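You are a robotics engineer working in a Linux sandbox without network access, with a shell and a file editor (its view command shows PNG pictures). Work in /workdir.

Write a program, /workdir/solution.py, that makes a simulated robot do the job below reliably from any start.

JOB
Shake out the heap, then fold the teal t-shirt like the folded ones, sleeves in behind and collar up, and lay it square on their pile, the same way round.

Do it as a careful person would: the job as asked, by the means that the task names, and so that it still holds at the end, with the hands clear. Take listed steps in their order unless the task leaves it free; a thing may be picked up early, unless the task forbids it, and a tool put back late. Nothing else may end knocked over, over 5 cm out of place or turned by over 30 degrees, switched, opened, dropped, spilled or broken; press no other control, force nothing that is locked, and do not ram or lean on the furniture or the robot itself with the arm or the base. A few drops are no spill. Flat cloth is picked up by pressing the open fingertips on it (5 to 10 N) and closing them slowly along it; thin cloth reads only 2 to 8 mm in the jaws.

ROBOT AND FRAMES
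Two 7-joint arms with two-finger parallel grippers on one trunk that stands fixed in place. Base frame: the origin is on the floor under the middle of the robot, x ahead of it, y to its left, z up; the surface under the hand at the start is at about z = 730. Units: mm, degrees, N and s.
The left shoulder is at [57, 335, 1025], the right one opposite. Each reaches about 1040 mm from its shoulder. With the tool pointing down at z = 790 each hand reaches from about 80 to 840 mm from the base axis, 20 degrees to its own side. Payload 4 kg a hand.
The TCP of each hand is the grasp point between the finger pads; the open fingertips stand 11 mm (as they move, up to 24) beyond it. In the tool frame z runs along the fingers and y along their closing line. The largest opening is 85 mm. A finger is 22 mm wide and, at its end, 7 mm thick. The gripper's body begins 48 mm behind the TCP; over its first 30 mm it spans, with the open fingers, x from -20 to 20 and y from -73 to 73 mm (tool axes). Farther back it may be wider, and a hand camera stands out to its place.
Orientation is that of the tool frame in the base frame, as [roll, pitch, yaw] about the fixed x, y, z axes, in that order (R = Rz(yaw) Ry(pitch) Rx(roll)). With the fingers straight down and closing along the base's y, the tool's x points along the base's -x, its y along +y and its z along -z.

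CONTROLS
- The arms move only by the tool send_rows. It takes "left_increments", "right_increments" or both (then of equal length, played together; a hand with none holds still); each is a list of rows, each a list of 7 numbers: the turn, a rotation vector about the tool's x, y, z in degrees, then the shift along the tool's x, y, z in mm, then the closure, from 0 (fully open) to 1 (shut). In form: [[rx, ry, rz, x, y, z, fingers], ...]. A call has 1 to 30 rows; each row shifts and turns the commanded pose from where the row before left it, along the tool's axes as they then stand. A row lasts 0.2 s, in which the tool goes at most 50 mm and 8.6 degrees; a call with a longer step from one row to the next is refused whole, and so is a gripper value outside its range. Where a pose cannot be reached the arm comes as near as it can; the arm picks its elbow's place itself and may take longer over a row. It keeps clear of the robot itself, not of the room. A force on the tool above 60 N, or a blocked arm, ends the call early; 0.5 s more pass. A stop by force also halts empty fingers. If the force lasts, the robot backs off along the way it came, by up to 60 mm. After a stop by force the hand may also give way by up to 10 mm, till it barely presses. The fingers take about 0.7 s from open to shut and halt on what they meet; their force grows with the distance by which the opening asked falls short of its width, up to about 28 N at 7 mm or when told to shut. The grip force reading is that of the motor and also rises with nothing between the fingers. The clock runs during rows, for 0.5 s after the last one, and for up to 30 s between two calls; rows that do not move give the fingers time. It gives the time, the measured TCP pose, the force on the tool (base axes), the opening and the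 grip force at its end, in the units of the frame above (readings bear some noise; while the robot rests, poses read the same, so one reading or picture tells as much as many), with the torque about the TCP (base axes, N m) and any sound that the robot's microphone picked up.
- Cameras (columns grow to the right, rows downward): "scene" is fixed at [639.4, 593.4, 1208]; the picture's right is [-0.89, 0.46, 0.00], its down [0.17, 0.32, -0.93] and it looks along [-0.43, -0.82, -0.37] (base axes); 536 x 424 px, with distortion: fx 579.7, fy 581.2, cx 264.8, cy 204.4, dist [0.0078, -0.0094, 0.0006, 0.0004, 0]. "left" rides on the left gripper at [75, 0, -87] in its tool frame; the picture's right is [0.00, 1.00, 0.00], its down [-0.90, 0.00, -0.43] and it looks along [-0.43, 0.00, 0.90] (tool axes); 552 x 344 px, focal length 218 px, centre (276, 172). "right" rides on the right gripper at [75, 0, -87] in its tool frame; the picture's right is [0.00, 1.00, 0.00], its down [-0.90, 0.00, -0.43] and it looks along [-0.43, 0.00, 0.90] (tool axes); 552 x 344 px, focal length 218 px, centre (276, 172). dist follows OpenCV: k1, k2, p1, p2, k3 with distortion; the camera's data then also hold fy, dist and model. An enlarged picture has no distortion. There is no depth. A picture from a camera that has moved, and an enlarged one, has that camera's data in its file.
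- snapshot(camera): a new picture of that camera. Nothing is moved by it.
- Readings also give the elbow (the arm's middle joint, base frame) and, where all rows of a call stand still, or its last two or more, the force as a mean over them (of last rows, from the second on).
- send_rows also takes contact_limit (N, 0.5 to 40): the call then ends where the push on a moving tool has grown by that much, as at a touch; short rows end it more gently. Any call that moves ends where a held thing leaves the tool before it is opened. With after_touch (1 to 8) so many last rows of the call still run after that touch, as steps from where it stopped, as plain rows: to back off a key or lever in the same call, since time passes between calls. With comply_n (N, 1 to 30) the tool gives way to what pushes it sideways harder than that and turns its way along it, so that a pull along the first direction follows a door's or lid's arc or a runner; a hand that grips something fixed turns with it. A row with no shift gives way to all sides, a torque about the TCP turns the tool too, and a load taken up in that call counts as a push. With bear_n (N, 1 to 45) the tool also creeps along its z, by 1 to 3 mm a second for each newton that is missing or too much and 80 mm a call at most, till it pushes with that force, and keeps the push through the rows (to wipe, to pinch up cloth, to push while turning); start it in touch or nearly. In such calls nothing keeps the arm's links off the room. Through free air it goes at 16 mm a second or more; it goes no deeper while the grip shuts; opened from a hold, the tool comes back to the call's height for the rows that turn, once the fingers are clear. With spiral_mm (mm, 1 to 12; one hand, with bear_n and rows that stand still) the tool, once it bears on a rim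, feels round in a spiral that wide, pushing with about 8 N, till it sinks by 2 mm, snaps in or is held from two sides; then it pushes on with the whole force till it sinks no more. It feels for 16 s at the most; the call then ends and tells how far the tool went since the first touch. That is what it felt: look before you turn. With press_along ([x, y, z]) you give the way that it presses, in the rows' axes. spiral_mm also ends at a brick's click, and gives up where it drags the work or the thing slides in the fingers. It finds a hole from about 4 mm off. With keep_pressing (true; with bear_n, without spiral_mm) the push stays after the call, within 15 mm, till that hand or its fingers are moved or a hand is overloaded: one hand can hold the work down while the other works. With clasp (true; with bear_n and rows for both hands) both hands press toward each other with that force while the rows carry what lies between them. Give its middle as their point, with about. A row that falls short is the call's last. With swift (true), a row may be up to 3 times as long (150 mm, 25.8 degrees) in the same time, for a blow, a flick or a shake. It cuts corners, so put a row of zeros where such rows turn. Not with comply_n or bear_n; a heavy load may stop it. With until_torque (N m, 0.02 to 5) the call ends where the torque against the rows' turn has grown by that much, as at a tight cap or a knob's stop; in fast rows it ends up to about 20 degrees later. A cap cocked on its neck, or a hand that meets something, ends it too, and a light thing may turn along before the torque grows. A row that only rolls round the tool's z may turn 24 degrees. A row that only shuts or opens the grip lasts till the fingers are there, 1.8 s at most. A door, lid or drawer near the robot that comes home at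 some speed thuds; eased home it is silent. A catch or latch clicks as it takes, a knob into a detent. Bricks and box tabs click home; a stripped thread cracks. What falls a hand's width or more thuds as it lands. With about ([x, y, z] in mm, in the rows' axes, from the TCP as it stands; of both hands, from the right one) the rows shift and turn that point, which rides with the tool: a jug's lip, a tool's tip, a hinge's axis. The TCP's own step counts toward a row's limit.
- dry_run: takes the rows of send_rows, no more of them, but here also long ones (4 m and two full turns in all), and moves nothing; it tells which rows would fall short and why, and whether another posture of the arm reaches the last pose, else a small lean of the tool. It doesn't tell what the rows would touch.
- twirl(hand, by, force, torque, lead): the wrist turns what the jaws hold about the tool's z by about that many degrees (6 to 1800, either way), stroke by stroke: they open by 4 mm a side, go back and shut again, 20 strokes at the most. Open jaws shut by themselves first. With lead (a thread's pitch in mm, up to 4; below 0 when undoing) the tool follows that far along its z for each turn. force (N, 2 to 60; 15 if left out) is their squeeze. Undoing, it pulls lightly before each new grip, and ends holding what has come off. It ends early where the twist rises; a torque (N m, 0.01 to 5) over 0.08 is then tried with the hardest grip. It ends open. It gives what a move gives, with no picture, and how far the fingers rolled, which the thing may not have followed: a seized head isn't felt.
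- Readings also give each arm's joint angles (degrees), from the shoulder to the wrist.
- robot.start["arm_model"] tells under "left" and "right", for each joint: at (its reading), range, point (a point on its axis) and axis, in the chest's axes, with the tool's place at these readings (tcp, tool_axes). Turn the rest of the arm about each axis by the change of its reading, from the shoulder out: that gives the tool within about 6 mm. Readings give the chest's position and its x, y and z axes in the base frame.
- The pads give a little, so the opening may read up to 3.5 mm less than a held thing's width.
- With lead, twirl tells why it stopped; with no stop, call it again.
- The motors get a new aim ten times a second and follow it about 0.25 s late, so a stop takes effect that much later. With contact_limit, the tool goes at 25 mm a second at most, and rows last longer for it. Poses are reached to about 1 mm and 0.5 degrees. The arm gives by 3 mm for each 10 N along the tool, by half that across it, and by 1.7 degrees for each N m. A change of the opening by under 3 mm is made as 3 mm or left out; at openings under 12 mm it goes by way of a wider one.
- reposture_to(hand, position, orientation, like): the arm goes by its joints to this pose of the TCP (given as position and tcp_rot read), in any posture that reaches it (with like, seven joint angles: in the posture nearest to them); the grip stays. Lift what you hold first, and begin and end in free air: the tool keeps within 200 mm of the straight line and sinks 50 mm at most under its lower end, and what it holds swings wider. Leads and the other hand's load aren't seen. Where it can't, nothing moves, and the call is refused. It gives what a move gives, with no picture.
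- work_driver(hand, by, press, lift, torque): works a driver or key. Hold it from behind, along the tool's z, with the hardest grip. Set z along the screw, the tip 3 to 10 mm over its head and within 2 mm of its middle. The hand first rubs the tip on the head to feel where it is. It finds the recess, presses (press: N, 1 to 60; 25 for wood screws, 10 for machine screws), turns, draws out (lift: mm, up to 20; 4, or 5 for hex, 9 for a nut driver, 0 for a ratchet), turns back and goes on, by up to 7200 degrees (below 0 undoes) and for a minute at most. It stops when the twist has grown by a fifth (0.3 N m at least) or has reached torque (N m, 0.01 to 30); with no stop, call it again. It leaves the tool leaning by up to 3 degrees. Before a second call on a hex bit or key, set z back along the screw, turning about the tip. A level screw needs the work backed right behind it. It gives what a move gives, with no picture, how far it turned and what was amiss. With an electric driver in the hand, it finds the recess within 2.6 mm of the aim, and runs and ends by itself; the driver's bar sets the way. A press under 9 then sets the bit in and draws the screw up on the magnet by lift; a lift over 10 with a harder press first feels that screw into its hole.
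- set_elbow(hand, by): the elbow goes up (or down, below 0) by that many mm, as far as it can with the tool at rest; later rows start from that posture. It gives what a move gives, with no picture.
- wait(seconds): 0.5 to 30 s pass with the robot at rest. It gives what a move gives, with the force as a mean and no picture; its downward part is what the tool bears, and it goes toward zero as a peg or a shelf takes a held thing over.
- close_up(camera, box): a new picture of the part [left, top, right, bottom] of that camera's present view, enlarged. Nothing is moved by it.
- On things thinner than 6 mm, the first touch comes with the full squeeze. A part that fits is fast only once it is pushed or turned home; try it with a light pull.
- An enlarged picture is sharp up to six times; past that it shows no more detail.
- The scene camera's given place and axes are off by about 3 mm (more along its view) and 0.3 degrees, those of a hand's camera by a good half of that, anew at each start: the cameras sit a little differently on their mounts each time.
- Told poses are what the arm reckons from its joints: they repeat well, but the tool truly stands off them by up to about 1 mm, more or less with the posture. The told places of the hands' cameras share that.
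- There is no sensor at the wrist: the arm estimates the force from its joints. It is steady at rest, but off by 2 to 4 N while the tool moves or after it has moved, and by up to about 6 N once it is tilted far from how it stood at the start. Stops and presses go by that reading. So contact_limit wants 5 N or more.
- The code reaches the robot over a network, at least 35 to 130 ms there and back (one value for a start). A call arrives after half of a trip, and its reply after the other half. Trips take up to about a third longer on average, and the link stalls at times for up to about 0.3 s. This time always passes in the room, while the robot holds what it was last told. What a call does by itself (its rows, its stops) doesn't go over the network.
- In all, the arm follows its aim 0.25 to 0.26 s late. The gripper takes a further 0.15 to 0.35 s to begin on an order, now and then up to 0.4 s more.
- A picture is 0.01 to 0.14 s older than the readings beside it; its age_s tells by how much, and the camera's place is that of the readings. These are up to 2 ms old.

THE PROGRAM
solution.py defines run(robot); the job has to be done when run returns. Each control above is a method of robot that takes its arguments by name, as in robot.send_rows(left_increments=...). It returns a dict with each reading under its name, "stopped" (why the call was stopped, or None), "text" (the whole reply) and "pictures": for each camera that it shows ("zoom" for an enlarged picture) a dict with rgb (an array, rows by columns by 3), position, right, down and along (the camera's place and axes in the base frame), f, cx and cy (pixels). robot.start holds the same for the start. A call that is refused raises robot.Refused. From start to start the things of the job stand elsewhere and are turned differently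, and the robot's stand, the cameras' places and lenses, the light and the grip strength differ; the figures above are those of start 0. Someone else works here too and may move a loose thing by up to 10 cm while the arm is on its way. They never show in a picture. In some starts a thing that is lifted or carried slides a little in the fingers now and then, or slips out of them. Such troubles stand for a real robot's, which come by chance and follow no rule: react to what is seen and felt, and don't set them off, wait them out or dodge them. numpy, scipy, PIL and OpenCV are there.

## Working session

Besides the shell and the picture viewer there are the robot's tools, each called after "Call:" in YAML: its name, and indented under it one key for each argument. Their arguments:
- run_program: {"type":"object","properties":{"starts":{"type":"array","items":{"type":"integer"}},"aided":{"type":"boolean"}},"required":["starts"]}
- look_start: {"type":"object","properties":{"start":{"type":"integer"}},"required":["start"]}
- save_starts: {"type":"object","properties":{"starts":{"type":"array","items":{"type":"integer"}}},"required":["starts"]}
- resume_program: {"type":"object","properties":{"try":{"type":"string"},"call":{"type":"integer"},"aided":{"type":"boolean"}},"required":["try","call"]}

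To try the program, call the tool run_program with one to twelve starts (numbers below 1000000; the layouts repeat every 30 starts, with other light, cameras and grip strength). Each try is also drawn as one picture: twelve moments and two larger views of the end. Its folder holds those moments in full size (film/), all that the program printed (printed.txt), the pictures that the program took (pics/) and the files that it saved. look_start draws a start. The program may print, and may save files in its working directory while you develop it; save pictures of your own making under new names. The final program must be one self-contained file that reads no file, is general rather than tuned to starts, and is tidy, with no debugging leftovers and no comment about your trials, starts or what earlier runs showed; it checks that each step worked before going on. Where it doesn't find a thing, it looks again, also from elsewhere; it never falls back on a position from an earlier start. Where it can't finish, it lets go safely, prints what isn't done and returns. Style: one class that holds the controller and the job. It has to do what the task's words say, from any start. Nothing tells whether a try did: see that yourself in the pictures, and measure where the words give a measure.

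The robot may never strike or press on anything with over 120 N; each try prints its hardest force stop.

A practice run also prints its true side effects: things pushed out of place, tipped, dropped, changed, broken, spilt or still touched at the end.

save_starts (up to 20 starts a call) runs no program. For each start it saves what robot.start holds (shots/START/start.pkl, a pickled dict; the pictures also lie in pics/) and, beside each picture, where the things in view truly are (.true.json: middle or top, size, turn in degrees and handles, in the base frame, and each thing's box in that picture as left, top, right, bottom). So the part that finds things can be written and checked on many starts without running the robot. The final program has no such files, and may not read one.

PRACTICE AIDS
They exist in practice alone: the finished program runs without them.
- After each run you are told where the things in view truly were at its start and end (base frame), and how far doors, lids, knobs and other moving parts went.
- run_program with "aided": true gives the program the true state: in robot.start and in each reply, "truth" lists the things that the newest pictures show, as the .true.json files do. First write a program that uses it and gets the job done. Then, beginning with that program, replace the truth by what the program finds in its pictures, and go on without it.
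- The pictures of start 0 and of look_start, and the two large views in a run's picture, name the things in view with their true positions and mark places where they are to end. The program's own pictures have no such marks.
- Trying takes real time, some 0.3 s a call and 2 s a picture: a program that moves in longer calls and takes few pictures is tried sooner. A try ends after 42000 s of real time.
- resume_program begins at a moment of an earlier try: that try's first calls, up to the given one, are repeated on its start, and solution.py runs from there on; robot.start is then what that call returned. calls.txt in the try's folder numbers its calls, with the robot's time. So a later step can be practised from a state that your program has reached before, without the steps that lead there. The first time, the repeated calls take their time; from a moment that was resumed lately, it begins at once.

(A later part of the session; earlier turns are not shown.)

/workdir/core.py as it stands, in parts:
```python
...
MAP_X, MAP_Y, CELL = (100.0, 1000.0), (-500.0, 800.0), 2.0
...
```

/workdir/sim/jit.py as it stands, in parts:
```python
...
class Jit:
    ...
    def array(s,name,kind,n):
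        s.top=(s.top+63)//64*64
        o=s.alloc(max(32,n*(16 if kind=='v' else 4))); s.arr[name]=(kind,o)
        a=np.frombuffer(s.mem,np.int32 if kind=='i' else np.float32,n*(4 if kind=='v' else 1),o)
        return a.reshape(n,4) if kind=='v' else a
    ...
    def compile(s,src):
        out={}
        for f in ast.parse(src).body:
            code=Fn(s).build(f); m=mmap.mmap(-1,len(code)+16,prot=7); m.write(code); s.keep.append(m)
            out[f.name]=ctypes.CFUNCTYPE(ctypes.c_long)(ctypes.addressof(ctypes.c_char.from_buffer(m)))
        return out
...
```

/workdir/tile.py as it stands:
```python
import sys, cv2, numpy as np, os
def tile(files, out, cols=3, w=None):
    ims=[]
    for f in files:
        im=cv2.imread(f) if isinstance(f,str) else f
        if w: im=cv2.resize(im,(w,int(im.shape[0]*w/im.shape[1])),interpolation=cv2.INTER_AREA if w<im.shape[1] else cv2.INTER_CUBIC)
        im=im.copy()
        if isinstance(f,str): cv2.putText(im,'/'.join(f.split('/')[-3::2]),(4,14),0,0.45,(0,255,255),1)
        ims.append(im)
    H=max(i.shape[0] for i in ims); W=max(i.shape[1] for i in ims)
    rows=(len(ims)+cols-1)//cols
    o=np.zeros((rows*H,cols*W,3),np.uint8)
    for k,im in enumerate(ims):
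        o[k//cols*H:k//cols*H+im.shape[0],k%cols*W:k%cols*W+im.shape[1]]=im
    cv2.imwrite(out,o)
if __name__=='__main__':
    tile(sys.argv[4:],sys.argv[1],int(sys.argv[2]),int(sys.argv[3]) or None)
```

```bash
cd /workdir/sim && cat > cloth.py <<'EOF'
import numpy as np, cv2
from scipy.spatial import Delaunay
from jit import Jit
# flat pattern: u sideways, v toward the collar, origin on the axis at armpit height
HALF=[(0,-360),(230,-360),(230,0),(279,-7),(345,116),(174,222),(136,250),(84,268),(70,282),(40,264),(0,258)]
def outline(half=HALF):
    h=np.array(half,float); return np.vstack([h,h[-2:0:-1]*[-1,1]])
def mesh(d=20,half=HALF):
    o=outline(half); pts=[]
    for a,b in zip(o,np.roll(o,-1,0)):
        n=max(1,round(np.linalg.norm(b-a)/d)); pts+=[a+(b-a)*k/n for k in range(n)]
    nb=len(pts); c=o.astype('f4'); rs=np.random.RandomState(1)
    for r,v in enumerate(np.arange(-400,320,d*.866)):
        for u in np.arange(-400+r%2*d/2,400,d):
            if cv2.pointPolygonTest(c,(u,v),True)>d*.55: pts.append(np.array([u,v])+rs.randn(2)*1.5)
    P=np.array(pts)
    for it in range(3):
        T=Delaunay(P).simplices; T=T[[cv2.pointPolygonTest(c,tuple(P[t].mean(0)),True)>1 for t in T]]
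        if it<2:
            S=np.zeros_like(P); N=np.zeros(len(P))
            for i in range(3):
                for k in (1,2): np.add.at(S,T[:,i],P[T[:,(i+k)%3]]); np.add.at(N,T[:,i],1)
            P[nb:]+=0.4*((S/N[:,None])[nb:]-P[nb:])
    a,b=P[T[:,1]]-P[T[:,0]],P[T[:,2]]-P[T[:,0]]; f=a[:,0]*b[:,1]-a[:,1]*b[:,0]<0; T[f]=T[f][:,::-1]
    return P,T,nb
def spread(items,n):
    rs=np.random.RandomState(0); left=list(rs.permutation(len(items))); out=[]
    while left:
        used=np.zeros(n,bool); rest=[]
        for k in left:
            if used[items[k]].any(): rest.append(k)
            else: used[items[k]]=True; out.append(k)
        left=rest
    return np.array(out)
SOLVE='''
        k=c<<2
        a=CI[k]; b=CI[k+1]; e=CI[k+2]; f=CI[k+3]; w=CW[c]; n=CN[c]
        r=P[a]*X(w)+P[b]*Y(w)+P[e]*Z(w)+P[f]*W(w)
        pen=W(n)-dot(r,n)
        if pen>0:
            n=n*vec(1,1,1,0)
            t=r-(Q[a]*X(w)+Q[b]*Y(w)+Q[e]*Z(w)+Q[f]*W(w))
            t=t-n*dot(t,n)
            pen=min(pen,0.6)*0.8
            d=n*pen-t*min(0.8,G[3]*pen/sqrt(dot(t,t)+1e-14))
            w=CM[c]
            P[a]+=d*X(w); P[b]+=d*Y(w); P[e]+=d*Z(w); P[f]+=d*W(w)
'''
ADD='''
            k=nc<<2
            CI[k]=a; CI[k+1]=b; CI[k+2]=e; CI[k+3]=f; CW[nc]=w; CN[nc]=vec(X(n),Y(n),Z(n),h)
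            m=w*vec(IM[a],IM[b],IM[e],IM[f]); q=m*w
            CM[nc]=m/(X(q)+Y(q)+Z(q)+W(q)+0.05)
            if nc<39000: nc+=1
'''
def grid(n,C):
    return f'''
    for i in range(4097): GS[i]=0
    for i in range({n}):
        p={C}[i]*CELL
        c=(int(X(p))+int(Y(p))*37+int(Z(p))*701)&4095
        GC[i]=c; GS[c]+=1
    for i in range(4096): GS[i+1]+=GS[i]
    for i in range({n}):
        c=GC[i]; GS[c]-=1; GL[GS[c]]=i; GP[GS[c]]={C}[i]
'''
SRC='''
def broad():
    for i in range(NT): TC[i]=(P[TA[i]]+P[TB[i]]+P[TD[i]])*0.333333
    for i in range(NE): EC[i]=(P[EA[i]]+P[EB[i]])*0.5
    for i in range(NV): PB[i]=P[i]
'''+grid('NT','TC')+'''
    n=0
    for i in range(NV):
        x=P[i]; p=x*CELL; c0=int(X(p))+int(Y(p))*37+int(Z(p))*701
        for o in range(27):
            c=(c0+OFF[o])&4095
            for k in range(GS[c],GS[c+1]):
                d=GP[k]-x; dd=dot(d,d)
                if dd<RT2:
                    t=GL[k]; d=TC0[t]-P0[i]
                    if dd<0.6*dot(d,d) and dot(d,d)>320.0 and n<59000:
                        VA[n]=i; VB[n]=t; VS[n]=0.0; n+=1
    N[0]=n
'''+grid('NE','EC')+'''
    n=0
    for i in range(NE):
        x=EC[i]; p=x*CELL; c0=int(X(p))+int(Y(p))*37+int(Z(p))*701
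        for o in range(14):
            c=(c0+OFF[o])&4095
            for k in range(GS[c],GS[c+1]):
                d=GP[k]-x; dd=dot(d,d)
                if dd<RE2:
                    t=GL[k]; d=EC0[t]-EC0[i]
                    if dd<0.6*dot(d,d) and dot(d,d)>700.0 and n<159000 and (o>0 or t>i):
                        u=P[EB[i]]-P[EA[i]]; v=P[EB[t]]-P[EA[t]]; r=P[EA[i]]-P[EA[t]]
                        aa=dot(u,u); bb=dot(u,v); cc=dot(v,v); ur=dot(u,r); vr=dot(v,r)
                        s=min(max((bb*vr-cc*ur)/(aa*cc-bb*bb+1.0),0.0),1.0)
                        z=min(max((bb*s+vr)/cc,0.0),1.0); s=min(max((bb*z-ur)/aa,0.0),1.0)
                        d=r+u*s-v*z
                        if dot(d,d)<RD2:
                            UA[n]=i; UB[n]=t; UN[n]=vec(0,0,0,0); n+=1
    N[1]=n
def narrow():
    nc=0
    h=H
    for i in range(N[0]):
        a=VA[i]; t=VB[i]; b=TA[t]; e=TB[t]; f=TD[t]
        u=P[e]-P[b]; v=P[f]-P[b]; r=P[a]-P[b]; n=cross(u,v); nn=1.0/(dot(n,n)+1e-3); q=cross(n,r)*nn
        s=-dot(q,v)*-1.0; z=-dot(q,u)
        old=VS[i]; VS[i]=0.0
        if s>-0.1 and z>-0.1 and s+z<1.1:
            n=n*sqrt(nn); d=dot(r,n)
            if abs(d)<H+1.5:
                if old==0.0:
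                    old=1.0
                    if d<0.0: old=-1.0
                VS[i]=old; n=n*old; w=vec(1,s+z-1.0,-s,-z)
'''+ADD.replace('\n    ','\n        ')+'''
    h=HE
    for i in range(N[1]):
        a=EA[UA[i]]; b=EB[UA[i]]; e=EA[UB[i]]; f=EB[UB[i]]
        u=P[b]-P[a]; v=P[f]-P[e]; r=P[a]-P[e]
        aa=dot(u,u); bb=dot(u,v); cc=dot(v,v); ur=dot(u,r); vr=dot(v,r)
        s=min(max((bb*vr-cc*ur)/(aa*cc-bb*bb+1.0),0.0),1.0)
        z=min(max((bb*s+vr)/cc,0.0),1.0); s=min(max((bb*z-ur)/aa,0.0),1.0)
        n=r+u*s-v*z; d=dot(n,n); on=UN[i]; UN[i]=vec(0,0,0,0)
        if d<(HE+1.2)*(HE+1.2):
            n=n/sqrt(d+1e-9)
            if dot(n,on)<-0.3: n=-n
            UN[i]=n; w=vec(1.0-s,s,z-1.0,-z)
'''+ADD+'''
    N[2]=nc
def normals():
    for i in range(NV): NR[i]=vec(0,0,0,0)
    for i in range(NT):
        a=TA[i]; b=TB[i]; c=TD[i]; n=cross(P[b]-P[a],P[c]-P[a]); NR[a]+=n; NR[b]+=n; NR[c]+=n
    for i in range(NV): NR[i]=NR[i]/sqrt(dot(NR[i],NR[i])+1e-6)
def step():
  for it in range(N[3]):
    for i in range(NE):
        a=EA[i]; b=EB[i]; d=(D[a]-D[b])*G[4]; D[a]-=d; D[b]+=d
    for i in range(NV):
        v=D[i]; n=NR[i]; vn=dot(v,n)
        Q[i]=P[i]; P[i]+=v*G[0]-n*(vn*(G[1]+G[2]*abs(vn)))+GV[0]
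    for i in range(N[4]):
        a=PI[i]; P[a]=Q[a]+PD[i]
    for i in range(NB):
        k=i<<2
        a=BI[k]; b=BI[k+1]; e=BI[k+2]; f=BI[k+3]; w=BW[i]
        r=P[a]*X(w)+P[b]*Y(w)+P[e]*Z(w)+P[f]*W(w)
        w=BM[i]
        P[a]-=r*X(w); P[b]-=r*Y(w); P[e]-=r*Z(w); P[f]-=r*W(w)
    for i in range(NE):
        a=EA[i]; b=EB[i]; w=EW[i]; d=P[a]-P[b]
        s=1.0-X(w)/sqrt(dot(d,d)+1e-6)
        d=d*max(s,s*G[7])
        P[a]-=d*Y(w); P[b]+=d*Z(w)
    for c in range(N[2]):'''+SOLVE+'''
    for k in range(N[5]):
        c0=CA[k]; u=CB[k]; rr=CR[k]; iu=1.0/dot(u,u)
        for i in range(NV):
            r=P[i]-c0; r=r-u*min(max(dot(r,u)*iu,0.0),1.0); dd=dot(r,r)
            if dd<rr*rr: P[i]+=r*(IM[i]*min(rr/sqrt(dd+1.0)-1.0,0.03))
    far=vec(0,0,0,0); fast=far
    for i in range(NV):
        p=P[i]
        if Z(p)<40.0 and IM[i]>0.0:
            r=p-GV[1]; a1=dot(r,GV[2]); a2=dot(r,GV[3])
            q=max(vec(abs(a1),abs(a2),Z(p),0)-GV[4],0.0); dd=dot(q,q)
            if dd<225.0:
                dd=sqrt(dd)+1e-4; pen=15.0-dd
                n=(GV[2]*(X(q)*a1/(abs(a1)+1e-6))+GV[3]*(Y(q)*a2/(abs(a2)+1e-6))+vec(0,0,Z(q)+1e-4,0))/dd
                t=p-Q[i]; t=t-n*dot(t,n)
                p=p+n*pen-t*min(1.0,G[6]*pen/sqrt(dot(t,t)+1e-14))
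            pen=2.0-Z(p)
            if pen>0.0:
                t=(p-Q[i])*vec(1,1,0,0)
                p=p+vec(0,0,pen,0)-t*min(1.0,G[5]*pen/sqrt(dot(t,t)+1e-14))
        p=max(p,GV[5]); P[i]=p; D[i]=p-Q[i]
        far=max(far,abs(p-PB[i])); fast=max(fast,abs(D[i]))
    GV[6]=far; GV[7]=fast
def raster():
    for i in range(N[6]*N[7]): ZB[i]=0.0; ID[i]=-1
    for t in range(N[8]):
        a=RV[RA[t]]; b=RV[RB[t]]; c=RV[RC[t]]
        if Z(a)<=0.0 or Z(b)<=0.0 or Z(c)<=0.0: continue
        lo=max(min(min(a,b),c),0.0); hi=min(max(max(a,b),c),vec(float(N[6]-1),float(N[7]-1),0,0))
        ar=Z(cross(b-a,c-a))
        if abs(ar)<1e-6: continue
        ar=1.0/ar; xs=vec(X(a),X(b),X(c),0); ys=vec(Y(a),Y(b),Y(c),0); zs=vec(Z(a),Z(b),Z(c),0)
        for y in range(int(Y(lo)),int(Y(hi))+1):
            for x in range(int(X(lo)),int(X(hi))+1):
                w=cross(xs-float(x),ys-float(y))*ar
                if (less(w,-1e-4)&7)==0:
                    z=dot(w,zs); k=y*N[6]+x
                    if z>ZB[k]: ZB[k]=z; ID[k]=t; BY[k]=w*zs/z
'''
class Cloth:
    DT=0.00075; Z0=np.array([500,0,730.])
    def __init__(s,bend=17.,mu=0.5,mu_table=0.45,mu_pile=0.6,k=900.,half=HALF):
        s.uv,s.T,s.nb=mesh(20,half); uv,T=s.uv,s.T; nv=len(uv); ed={}
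        for t in T:
            for i in range(3): ed.setdefault(tuple(sorted((t[i],t[(i+1)%3]))),[]).append(t[(i+2)%3])
        E=np.array(list(ed)); s.E=E=E[spread(E,nv)]
        B=np.array([[*e,*o] for e,o in ed.items() if len(o)==2]); s.B=B=B[spread(B,nv)]
        cr=lambda a,b:np.abs(a[:,0]*b[:,1]-a[:,1]*b[:,0]); cot=lambda a,b:(a*b).sum(1)/cr(a,b)
        x0,x1,x2,x3=uv[B.T]; e=x1-x0
        c1,c2,c3,c4=cot(e,x2-x0),cot(e,x3-x0),cot(-e,x2-x1),cot(-e,x3-x1); A=(cr(e,x2-x0)+cr(e,x3-x0))/2
        K=np.stack([c3+c4,c1+c2,-c1-c3,-c2-c4],1)/np.sqrt(A)[:,None]
        area=cr(uv[T[:,1]]-uv[T[:,0]],uv[T[:,2]]-uv[T[:,0]]).sum()/2; s.area=area
        z=(uv[:,0]*.8+uv[:,1]*.6)**2/2; K*=np.sqrt(area/((K*z[B]).sum(1)**2).sum())
        s.m=0.15/nv; s.K=K; s.kb=0.15*9810/area*bend**3*s.DT**2/s.m; s.k=k; s.ae=s.m/(k*s.DT**2)
        s.L=np.linalg.norm(uv[E[:,0]]-uv[E[:,1]],axis=1)
        s.j=j=Jit(); j.consts=dict(NV=nv,NT=len(T),NE=len(E),NB=len(B),H=4.0,HE=2.6,CELL=1/25.,RT2=21.**2,RE2=25.**2,RD2=8.5**2)
        def arr(names,kind,n):
            for m in names.split(): setattr(s,m,j.array(m,kind,n))
        arr('P Q D P0 PB NR PD','v',nv); arr('IM','f',nv); arr('PI','i',nv); arr('TC TC0','v',len(T)); arr('TA TB TD','i',len(T))
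        arr('EC EC0 EW GP','v',len(E)); arr('EA EB GC GL','i',len(E)); arr('BI','i',4*len(B)); arr('BW BM','v',len(B)); arr('GS','i',4100); arr('OFF N','i',32)
        arr('VA VB','i',60000); arr('VS G','f',60000); arr('UA UB CI','i',160000); arr('UN','v',160000); arr('CW CN CM','v',40000); arr('GV CA CB','v',16); arr('CR','f',16)
        arr('RV','v',9000); arr('RA RB RC','i',12000); arr('ZB','f',800000); arr('ID','i',800000); arr('BY','v',800000)
        s.P0[:,:2]=uv; s.TA[:],s.TB[:],s.TD[:]=T.T; s.EA[:],s.EB[:]=E.T; s.BI[:]=B.ravel(); s.BW[:]=K
        s.TC0[:]=s.P0[T].mean(1); s.EC0[:]=s.P0[E].mean(1)
        off=sorted(a+37*b+701*c for a in(-1,0,1) for b in(-1,0,1) for c in(-1,0,1)); s.OFF[:27]=off[13:]+off[:13]
        dt=s.DT; s.G[:8]=[1-0.8*dt,2.5*dt,1.5e-3,mu,0.012,mu_table,mu_pile,0.25]; s.GV[0]=[0,0,-9810*dt*dt,0]; s.GV[5]=[-1e4,-497,-1e4,0]
        s.f=j.compile(SRC); s.pin([]); s.set_pile([5000,0],0); s.count=0
    def set_pile(s,c,yaw):
        a=np.radians(yaw); s.GV[1]=[c[0]-500,c[1],0,0]; s.GV[2]=[np.cos(a),np.sin(a),0,0]; s.GV[3]=[-np.sin(a),np.cos(a),0,0]; s.GV[4]=[175-13,138-13,23,0]
    @property
    def x(s): return s.P[:,:3]+s.Z0
    def set(s,x): s.P[:,:3]=x-s.Z0; s.D[:]=0; s.f['broad']()
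    def pin(s,idx):
        s.IM[:]=1; s.IM[idx]=0; s.N[4]=len(idx); s.PI[:len(idx)]=idx; s.PD[:]=0; s.idx=np.array(idx,int)
        w=s.IM[s.E]; s.EW[:,0]=s.L; s.EW[:,1:3]=w/(w.sum(1)+s.ae)[:,None]
        m=s.K*s.IM[s.B]; s.BM[:]=m/((m*s.K).sum(1)+1/s.kb)[:,None]
    def advance(s,steps,target=None):
        f=s.f
        if target is not None: s.PD[:len(s.idx),:3]=(target-s.Z0-s.P[s.idx,:3])/steps
        s.N[3]=3; f['normals']()
        for _ in range(steps//3):
            if s.GV[6].max()>3.5: f['broad'](); s.count+=1
            f['narrow'](); f['step']()
        return s.GV[7].max()/s.DT
    def force(s,idx):
        x=s.P[:,:3]; d=x[s.E[:,1]]-x[s.E[:,0]]; l=np.linalg.norm(d,axis=1); t=(s.k*np.maximum(l-s.L,0)/l)[:,None]*d/1000
        m=np.zeros(len(x)); m[idx]=1
        return (t*(m[s.E[:,0]]-m[s.E[:,1]])[:,None]).sum(0)
    def raster(s,V,T,cam,w,h):
        d=V-cam['position']; z=d@cam['along']; zz=np.where(z>8,z,np.inf)
        s.RV[:len(V),:3]=np.stack([cam['cx']+cam['f']*(d@cam['right'])/zz-.5,cam['cy']+cam['f']*(d@cam['down'])/zz-.5,1/zz],1)
        n=len(T); s.RA[:n],s.RB[:n],s.RC[:n]=T.T; s.N[6:9]=w,h,n; s.f['raster']()
        return s.ID[:w*h].reshape(h,w),s.BY[:w*h,:3].reshape(h,w,3),s.ZB[:w*h].reshape(h,w)
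EOF
cat > t1.py <<'EOF'
import time,numpy as np,cv2
from cloth import *
c=Cloth(); print(len(c.uv),len(c.E),c.area,c.L.min(),c.L.max())
def view(pos,at,f=600,w=400,h=400):
    a=np.array(at,float)-pos; a/=np.linalg.norm(a); r=np.cross(a,[0.01,0,1]); r/=np.linalg.norm(r)
    cam=dict(position=np.array(pos,float),along=a,right=r,down=np.cross(a,r),f=f,cx=w/2,cy=h/2)
    I,B,Z=c.raster(c.x,c.T,cam,w,h); c.f['normals'](); n=(c.NR[c.T[I],:3]*B[...,None]).sum(2); s=n@a
    im=np.where((s>0)[...,None],[200,200,60],[90,200,200])*(0.25+0.75*np.abs(s))[...,None]; im[I<0]=40; return im.astype('u1')
ims=[]
x=np.c_[c.uv[:,0]+550,c.uv[:,1],np.full(len(c.uv),732.)]; c.set(x)
def go(idx,d,T,rest=0.8):
    c.pin(idx); x0=c.x[idx]; n=int(T/0.018); t=time.time(); c.count=0
    for k in range(n): c.advance(24,x0+np.array(d)*(1-np.cos(np.pi*(k+1)/n))/2)
    for k in range(int(rest/0.018)): v=c.advance(24,x0+d)
    print('cost',(time.time()-t)/(T+rest),c.N[:3],c.count,'v',v,'low',c.x[:,2].min(),c.x[:,2].max(),c.force(idx))
    ims.append(view([-900,-300,1800],[550,0,950]))
near=lambda p:list(np.where(np.linalg.norm(c.uv-p,axis=1)<22)[0])
go(near([50,-20]),[0,0,600],1.5); go(near([50,-20]),[0,0,-560],2); go([],[0,0,0],0.1,1.5)
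go(near([215,-345]),[0,0,850],2,2); go(near([215,-345]),[0,-600,-800],2.5); go([],[0,0,0],.1)
c.set(x); go(near([-215,-345])+near([-330,105]),[0,0,0],.1); go(near([-215,-345])+near([-215,-45]),[90,0,60],1,0.1); go(near([-215,-345])+near([-215,-45]),[70,0,-45],1,0.1);go([],[0,0,0],.1)
cv2.imwrite('../tmp/t.png',np.vstack([np.hstack(ims[:5]),np.hstack(ims[5:10])]))
EOF
python3 t1.py
```

```text
927 2660 306379.0 10.629774791530052 30.167612300585986
cost 0.382451285486636 [4440 4034  347] 230 v 59.67204 low 904.2829284667969 1332.0006713867188 [-0.43224669  0.07839763 -4.46110514]
cost 0.552181431225368 [11214  9387  1050] 252 v 346.10272 low 732.0 854.0554351806641 [0.37875763 0.39554478 1.01365587]
cost 0.3319825232028961 [9736 7893  867] 45 v 289.78476 low 732.0 846.9483947753906 [0. 0. 0.]
cost 0.3856290578842163 [1717 1196  129] 328 v 12.842814 low 906.2845764160156 1591.5617065429688 [ 0.11976512  0.12569432 -2.02166282]
cost 0.44073003711122455 [7052 6490  710] 314 v 204.43726 low 732.0 818.9085464477539 [0. 0. 0.]
cost 0.26556650797526044 [7241 6598  742] 25 v 178.97289 low 732.0 811.1432952880859 [0. 0. 0.]
cost 0.06175968382093641 [0 0 0] 0 v 0.0 low 732.0 732.0 [-6.75859849e-06  1.07547438e-05  0.00000000e+00]
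cost 0.13271895321932706 [177 183  16] 64 v 10.935466 low 732.0 800.3817520141602 [-0.46202347 -0.11431857 -0.85762498]
cost 0.14255632053722034 [1717 1701  257] 45 v 104.36884 low 732.0 770.6912803649902 [-1.71717678 -1.1375172   0.45675142]
cost 0.16641431384616429 [1582 1641  213] 42 v 16.208649 low 732.0 781.2336120605469 [0. 0. 0.]
```

View /workdir/tmp/t.png

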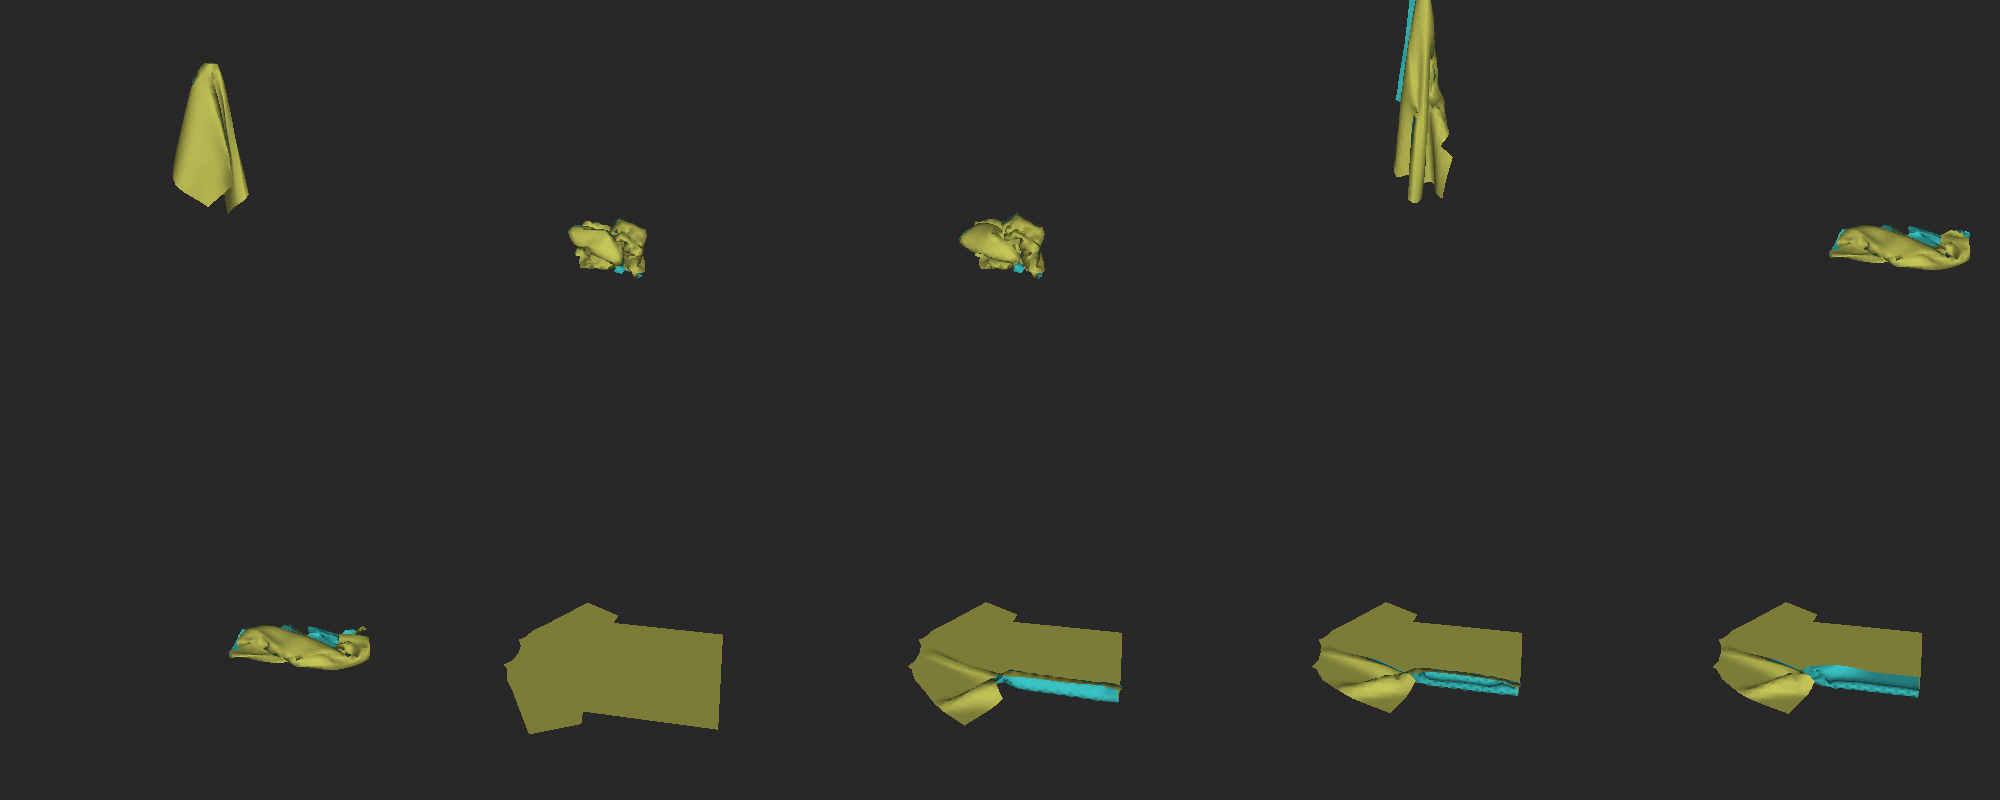

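```bash
cd /workdir/sim && python3 - <<'EOF'
s=open('cloth.py').read()
a=s.index("def narrow():"); b=s.index("    N[2]=nc")
new='''def narrow():
    nc=0
    h=H
    N[9]+=1; now=N[9]
    for i in range(N[0]):
        a=VA[i]; t=VB[i]; b=TA[t]; e=TB[t]; f=TD[t]
        u=P[e]-P[b]; v=P[f]-P[b]; r=P[a]-P[b]; fn=cross(u,v); nn=1.0/(dot(fn,fn)+1e-3); q=cross(fn,r)*nn
        s=dot(q,v); z=-dot(q,u); ins=0
        if s<-0.35 or z<-0.35 or s+z>1.35: continue
        if s<0.0:
            s=0.0; z=min(max(dot(r,v)/dot(v,v),0.0),1.0)
        elif z<0.0:
            z=0.0; s=min(max(dot(r,u)/dot(u,u),0.0),1.0)
        elif s+z>1.0:
            q=v-u; z=min(max(dot(r-u,q)/dot(q,q),0.0),1.0); s=1.0-z
        else: ins=1
        n=r-u*s-v*z; d=dot(n,n)
        if d<(H+1.3)*(H+1.3):
            n=n/sqrt(d+1e-9); sg=1; k=a*NT+t
            if dot(n,fn)<0.0: sg=-1
            if ins==1 and MV[k]*sg==1-now:
                sg=-sg; n=-n
            MV[k]=now*sg; w=vec(1,s+z-1.0,-s,-z)
\'\'\'+ADD+\'\'\'
    h=HE
    for i in range(N[1]):
        a=EA[UA[i]]; b=EB[UA[i]]; e=EA[UB[i]]; f=EB[UB[i]]
        u=P[b]-P[a]; v=P[f]-P[e]; r=P[a]-P[e]
        aa=dot(u,u); bb=dot(u,v); cc=dot(v,v); ur=dot(u,r); vr=dot(v,r); den=aa*cc-bb*bb+1.0
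        s=(bb*vr-cc*ur)/den; z=(bb*s+vr)/cc
        if s<0.0 or s>1.0 or z<0.0 or z>1.0 or den<0.01*aa*cc: continue
        n=r+u*s-v*z; d=dot(n,n)
        if d<(HE+0.9)*(HE+0.9):
            fn=cross(u,v); fn=fn/sqrt(dot(fn,fn)); sg=1; k=UA[i]*NE+UB[i]
            if UA[i]>UB[i]: k=UB[i]*NE+UA[i]
            if dot(n,fn)<0.0: sg=-1
            if ME[k]*sg==1-now: sg=-sg
            ME[k]=now*sg; n=fn*float(sg); w=vec(1.0-s,s,z-1.0,-z)
\'\'\'+ADD+\'\'\'
'''
s=s[:a]+new+s[b:]
s=s.replace('''            t=t-n*dot(t,n)
            pen=min(pen,0.6)*0.8
''','''            vn=dot(t,n); t=t-n*vn
            pen=min(pen,max(min(pen*0.06,0.12)-vn,0.0))
''').replace("arr('UN','v',160000); ","arr('MV','i',nv*len(T)); arr('ME','i',len(E)**2); s.N[9]=5; ").replace("; UN[n]=vec(0,0,0,0)","").replace(" VS[n]=0.0;","").replace("j=Jit()","j=Jit(128<<20)")
open('cloth.py','w').write(s)
EOF
python3 t1.py
```

```text
927 2660 306379.0 10.629774791530052 30.167612300585986
cost 0.4391071070795474 [4497 3964  437] 232 v 57.169598 low 904.5091705322266 1332.0006713867188 [-0.41826752  0.09869727 -4.45939589]
cost 0.7343063184193203 [12432 11245  2195] 243 v 115.107216 low 732.0 842.2711410522461 [ 0.06029754 -0.12805334  0.60127667]
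cost 0.4976627230644226 [10523  9691  1815] 32 v 453.2051 low 732.0 847.8011474609375 [0. 0. 0.]
cost 0.4693809747695923 [1334  854  105] 371 v 73.85254 low 905.0505065917969 1613.28173828125 [-0.06953554  0.15413653 -1.85685614]
cost 0.5909338141932632 [11468  9499  1430] 283 v 44.799805 low 732.0 836.1658630371094 [0. 0. 0.]
cost 0.5368993017408583 [10954  8885  1358] 28 v 6.6375732 low 732.0 845.1780395507812 [0. 0. 0.]
cost 0.06813234753078884 [0 0 0] 0 v 0.0 low 732.0 732.0 [-6.75859849e-06  1.07547438e-05  0.00000000e+00]
cost 0.14499772678722034 [182 178  61] 64 v 10.701497 low 732.0 800.383903503418 [-0.46425135 -0.07449415 -0.90552536]
cost 0.15946930105035953 [1756 1765  326] 45 v 57.28658 low 732.0 769.3434143066406 [-1.34257625 -0.53365744 -0.18159653]
cost 0.19480148951212564 [1504 2060  433] 45 v 35.73227 low 732.0 776.0956001281738 [0. 0. 0.]
```

View /workdir/tmp/t.png

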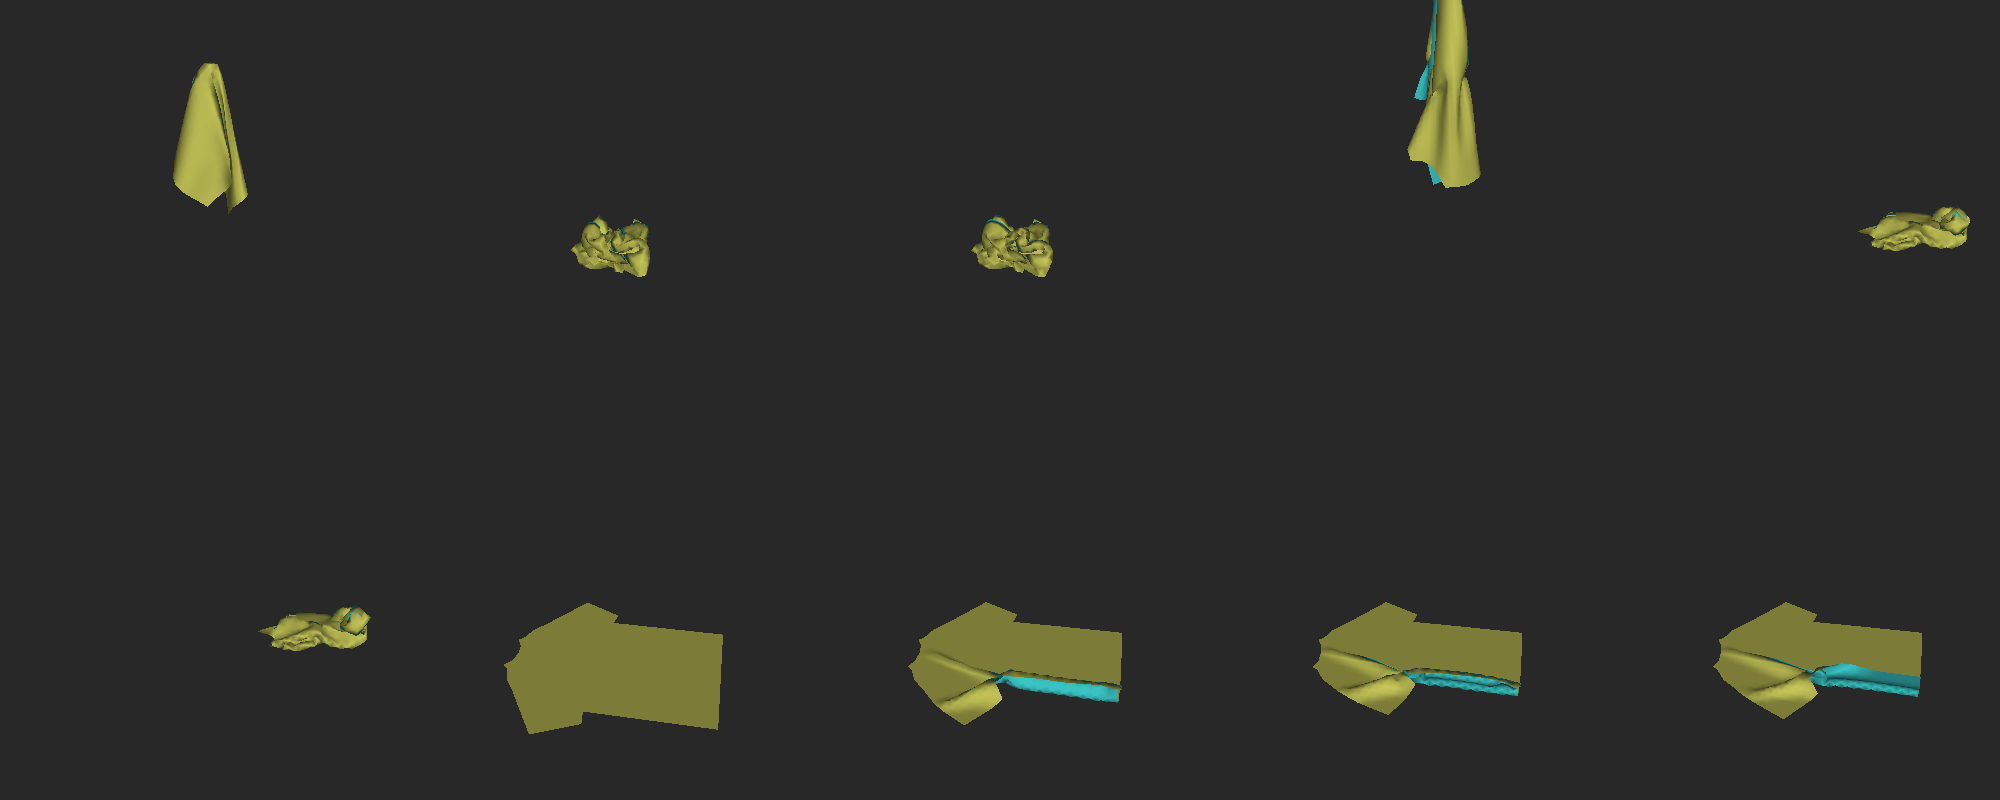

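```bash
cd /workdir && python3 - <<'EOF'
import cv2,numpy as np,glob
from tile import tile
tile(['runs/006_start0/pics/063_left.png','runs/006_start0/pics/064_right.png','runs/006_start12/pics/002_left.png','runs/006_start0/pics/034_left.png'],'tmp/t.png',2,828)
EOF
grep -n "pressed\|closed\|stretch" runs/006_start{0,1,2}/printed.txt | cut -c1-260 | head -40
```

```text
runs/006_start0/printed.txt:7:[   410 c  11.6] pressed | l [472.0, 518.3, 1080.2] F[0.1, 3.0, -0.2] w85.1 g0.0 r [369.4, 65.9, 758.9] F[-0.7, -2.6, 9.4] w86.9 g2.0 
runs/006_start0/printed.txt:8:[  1827 c  25.4] closed | l [472.0, 518.3, 1080.2] F[0.3, 2.9, -0.2] w85.1 g0.1 r [370.6, 67.3, 769.2] F[1.0, 0.7, 8.0] w6.4 g9.5 
runs/006_start0/printed.txt:18:[  2812 c  44.7] pressed | l [469.2, 520.3, 1079.9] F[-0.7, 2.6, -1.3] w85.1 g0.0 r [482.6, -58.2, 745.5] F[0.5, 0.6, 3.8] w85.1 g0.2 
runs/006_start0/printed.txt:19:[  3343 c  53.5] closed | l [469.1, 520.3, 1080.0] F[-0.8, 2.6, -1.2] w85.1 g0.1 r [482.0, -57.6, 758.3] F[-1.4, -0.1, 8.4] w6.8 g13.1 
runs/006_start0/printed.txt:29:[  4115 c  74.0] pressed | l [470.4, 518.3, 1080.6] F[-1.1, 1.7, -1.3] w85.1 g0.0 r [570.6, 99.6, 743.2] F[-0.2, -0.3, 5.3] w85.1 g2.0 
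runs/006_start0/printed.txt:30:[  4360 c  79.4] closed | l [470.3, 518.3, 1080.6] F[-1.3, 1.7, -1.1] w85.1 g0.0 r [569.8, 101.1, 757.0] F[-1.5, 0.5, 7.1] w4.0 g27.5 
runs/006_start0/printed.txt:39:[  4996 c  97.3] pressed | l [510.4, 147.5, 743.1] F[-0.6, -0.4, 6.4] w85.6 g0.6 r [381.8, -389.5, 1028.5] F[1.2, 0.7, -0.1] w4.0 g27.9 
runs/006_start0/printed.txt:40:[  5409 c 106.7] closed | l [511.6, 145.7, 757.0] F[0.7, 0.2, 7.6] w6.8 g11.3 r [381.8, -389.5, 1028.5] F[0.1, -0.8, -1.2] w4.0 g27.5 
runs/006_start0/printed.txt:42:[  5597 c 114.5] move stretch | l [561.6, 314.0, 1345.1] F[-1.2, -2.5, -2.0] w6.8 g11.3 r [560.1, -401.9, 1349.4] F[1.7, 4.3, -1.2] w4.0 g27.7 stopped in row 6 (right hand): the force on the tool changed by as much as was asked; 
runs/006_start1/printed.txt:7:[   279 c  11.0] pressed | l [471.7, 518.0, 1080.8] F[-1.0, -0.5, -0.3] w85.2 g0.1 r [368.2, 106.2, 755.3] F[-0.7, 0.1, 4.6] w60.4 g0.6 
runs/006_start1/printed.txt:8:[   702 c  15.6] closed | l [471.7, 517.9, 1080.9] F[-1.0, -0.4, -0.4] w85.2 g0.1 r [368.8, 107.7, 758.3] F[-1.1, -2.3, 7.9] w8.3 g37.7 
runs/006_start1/printed.txt:18:[  1714 c  35.3] pressed | l [470.6, 519.4, 1080.0] F[-0.2, -1.0, -0.2] w85.2 g0.1 r [495.0, 59.0, 752.8] F[0.3, -0.6, 3.5] w59.7 g0.5 
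runs/006_start1/printed.txt:19:[  2377 c  44.3] closed | l [470.5, 519.3, 1080.0] F[-0.4, -1.1, -0.4] w85.2 g0.0 r [494.8, 60.3, 758.0] F[-1.4, -0.8, 8.2] w7.1 g7.6 
runs/006_start1/printed.txt:29:[  3166 c  63.2] pressed | l [471.1, 519.0, 1080.0] F[-0.9, -2.5, 0.4] w85.2 g0.0 r [569.1, 99.9, 755.1] F[-0.2, -0.7, 4.8] w60.4 g0.9 
runs/006_start1/printed.txt:30:[  3637 c  71.5] closed | l [471.0, 519.1, 1080.0] F[-0.8, -2.5, 0.2] w85.2 g0.0 r [569.2, 101.6, 759.2] F[0.5, -1.0, 8.4] w7.7 g6.2 
runs/006_start1/printed.txt:39:[  4376 c  88.5] pressed | l [515.3, 63.6, 751.9] F[0.0, 0.3, 7.9] w61.2 g2.8 r [381.9, -390.1, 1015.5] F[-0.8, -1.1, 0.2] w7.1 g5.8 
runs/006_start1/printed.txt:40:[  4774 c  96.9] closed | l [515.5, 63.5, 757.5] F[-1.2, 0.3, 8.6] w8.3 g5.9 r [381.8, -390.1, 1015.6] F[-0.9, -1.2, 0.1] w7.1 g5.6 
runs/006_start1/printed.txt:42:[  5038 c 102.8] move stretch | l [558.3, 302.0, 1345.3] F[-1.1, -3.6, -1.6] w4.8 g38.4 r [560.5, -380.9, 1349.6] F[1.5, 1.3, -1.4] w8.3 g9.4 stopped in row 3 (right hand): the force on the tool changed by as much as was asked; t
runs/006_start2/printed.txt:7:[   214 c  10.8] pressed | l [469.6, 519.4, 1079.4] F[2.7, -1.0, 3.1] w85.1 g0.0 r [380.3, -62.8, 744.1] F[2.1, 0.4, 1.0] w85.1 g0.1 
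runs/006_start2/printed.txt:8:[   908 c  18.9] closed | l [469.5, 519.5, 1079.5] F[2.9, -0.7, 2.9] w85.1 g0.1 r [382.3, -61.7, 754.9] F[2.0, -0.2, 7.5] w7.3 g18.4 
runs/006_start2/printed.txt:18:[  1904 c  39.5] pressed | l [471.4, 519.6, 1081.7] F[2.2, -0.8, 1.3] w85.1 g0.0 r [550.0, 202.5, 745.6] F[0.2, 0.2, 2.4] w84.7 g0.0 
runs/006_start2/printed.txt:19:[  2199 c  43.7] closed | l [471.3, 519.5, 1081.8] F[2.3, -0.8, 1.3] w85.1 g0.2 r [552.9, 203.0, 755.9] F[3.0, -1.0, 7.6] w4.4 g37.8 
runs/006_start2/printed.txt:29:[  3012 c  62.7] pressed | l [470.8, 518.9, 1081.9] F[2.8, 0.3, 1.2] w85.1 g0.0 r [590.4, 92.9, 746.0] F[1.2, -0.7, 2.7] w84.7 g0.3 
runs/006_start2/printed.txt:30:[  3347 c  68.8] closed | l [470.6, 519.0, 1082.0] F[2.0, -0.8, 0.5] w85.1 g0.0 r [590.6, 95.2, 755.9] F[-1.3, -1.1, 7.9] w4.8 g37.4 
runs/006_start2/printed.txt:39:[  4217 c  86.3] pressed | l [488.2, 21.6, 743.4] F[1.2, -1.6, 3.1] w85.1 g0.2 r [377.8, -387.8, 1027.2] F[0.1, -0.5, -0.1] w4.8 g37.0 
runs/006_start2/printed.txt:40:[  4664 c  95.4] closed | l [488.4, 20.9, 756.5] F[1.6, 0.9, 7.8] w5.9 g14.2 r [377.3, -387.8, 1027.2] F[0.5, -0.4, 0.0] w4.8 g38.0 
runs/006_start2/printed.txt:42:[  4949 c 101.8] move stretch | l [559.3, 317.2, 1344.5] F[2.0, -5.6, -1.0] w5.3 g38.1 r [560.9, -391.2, 1349.7] F[1.0, 5.4, -0.2] w5.3 g37.5 stopped in row 5 (right hand): the force on the tool changed by as much as was asked; t
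```

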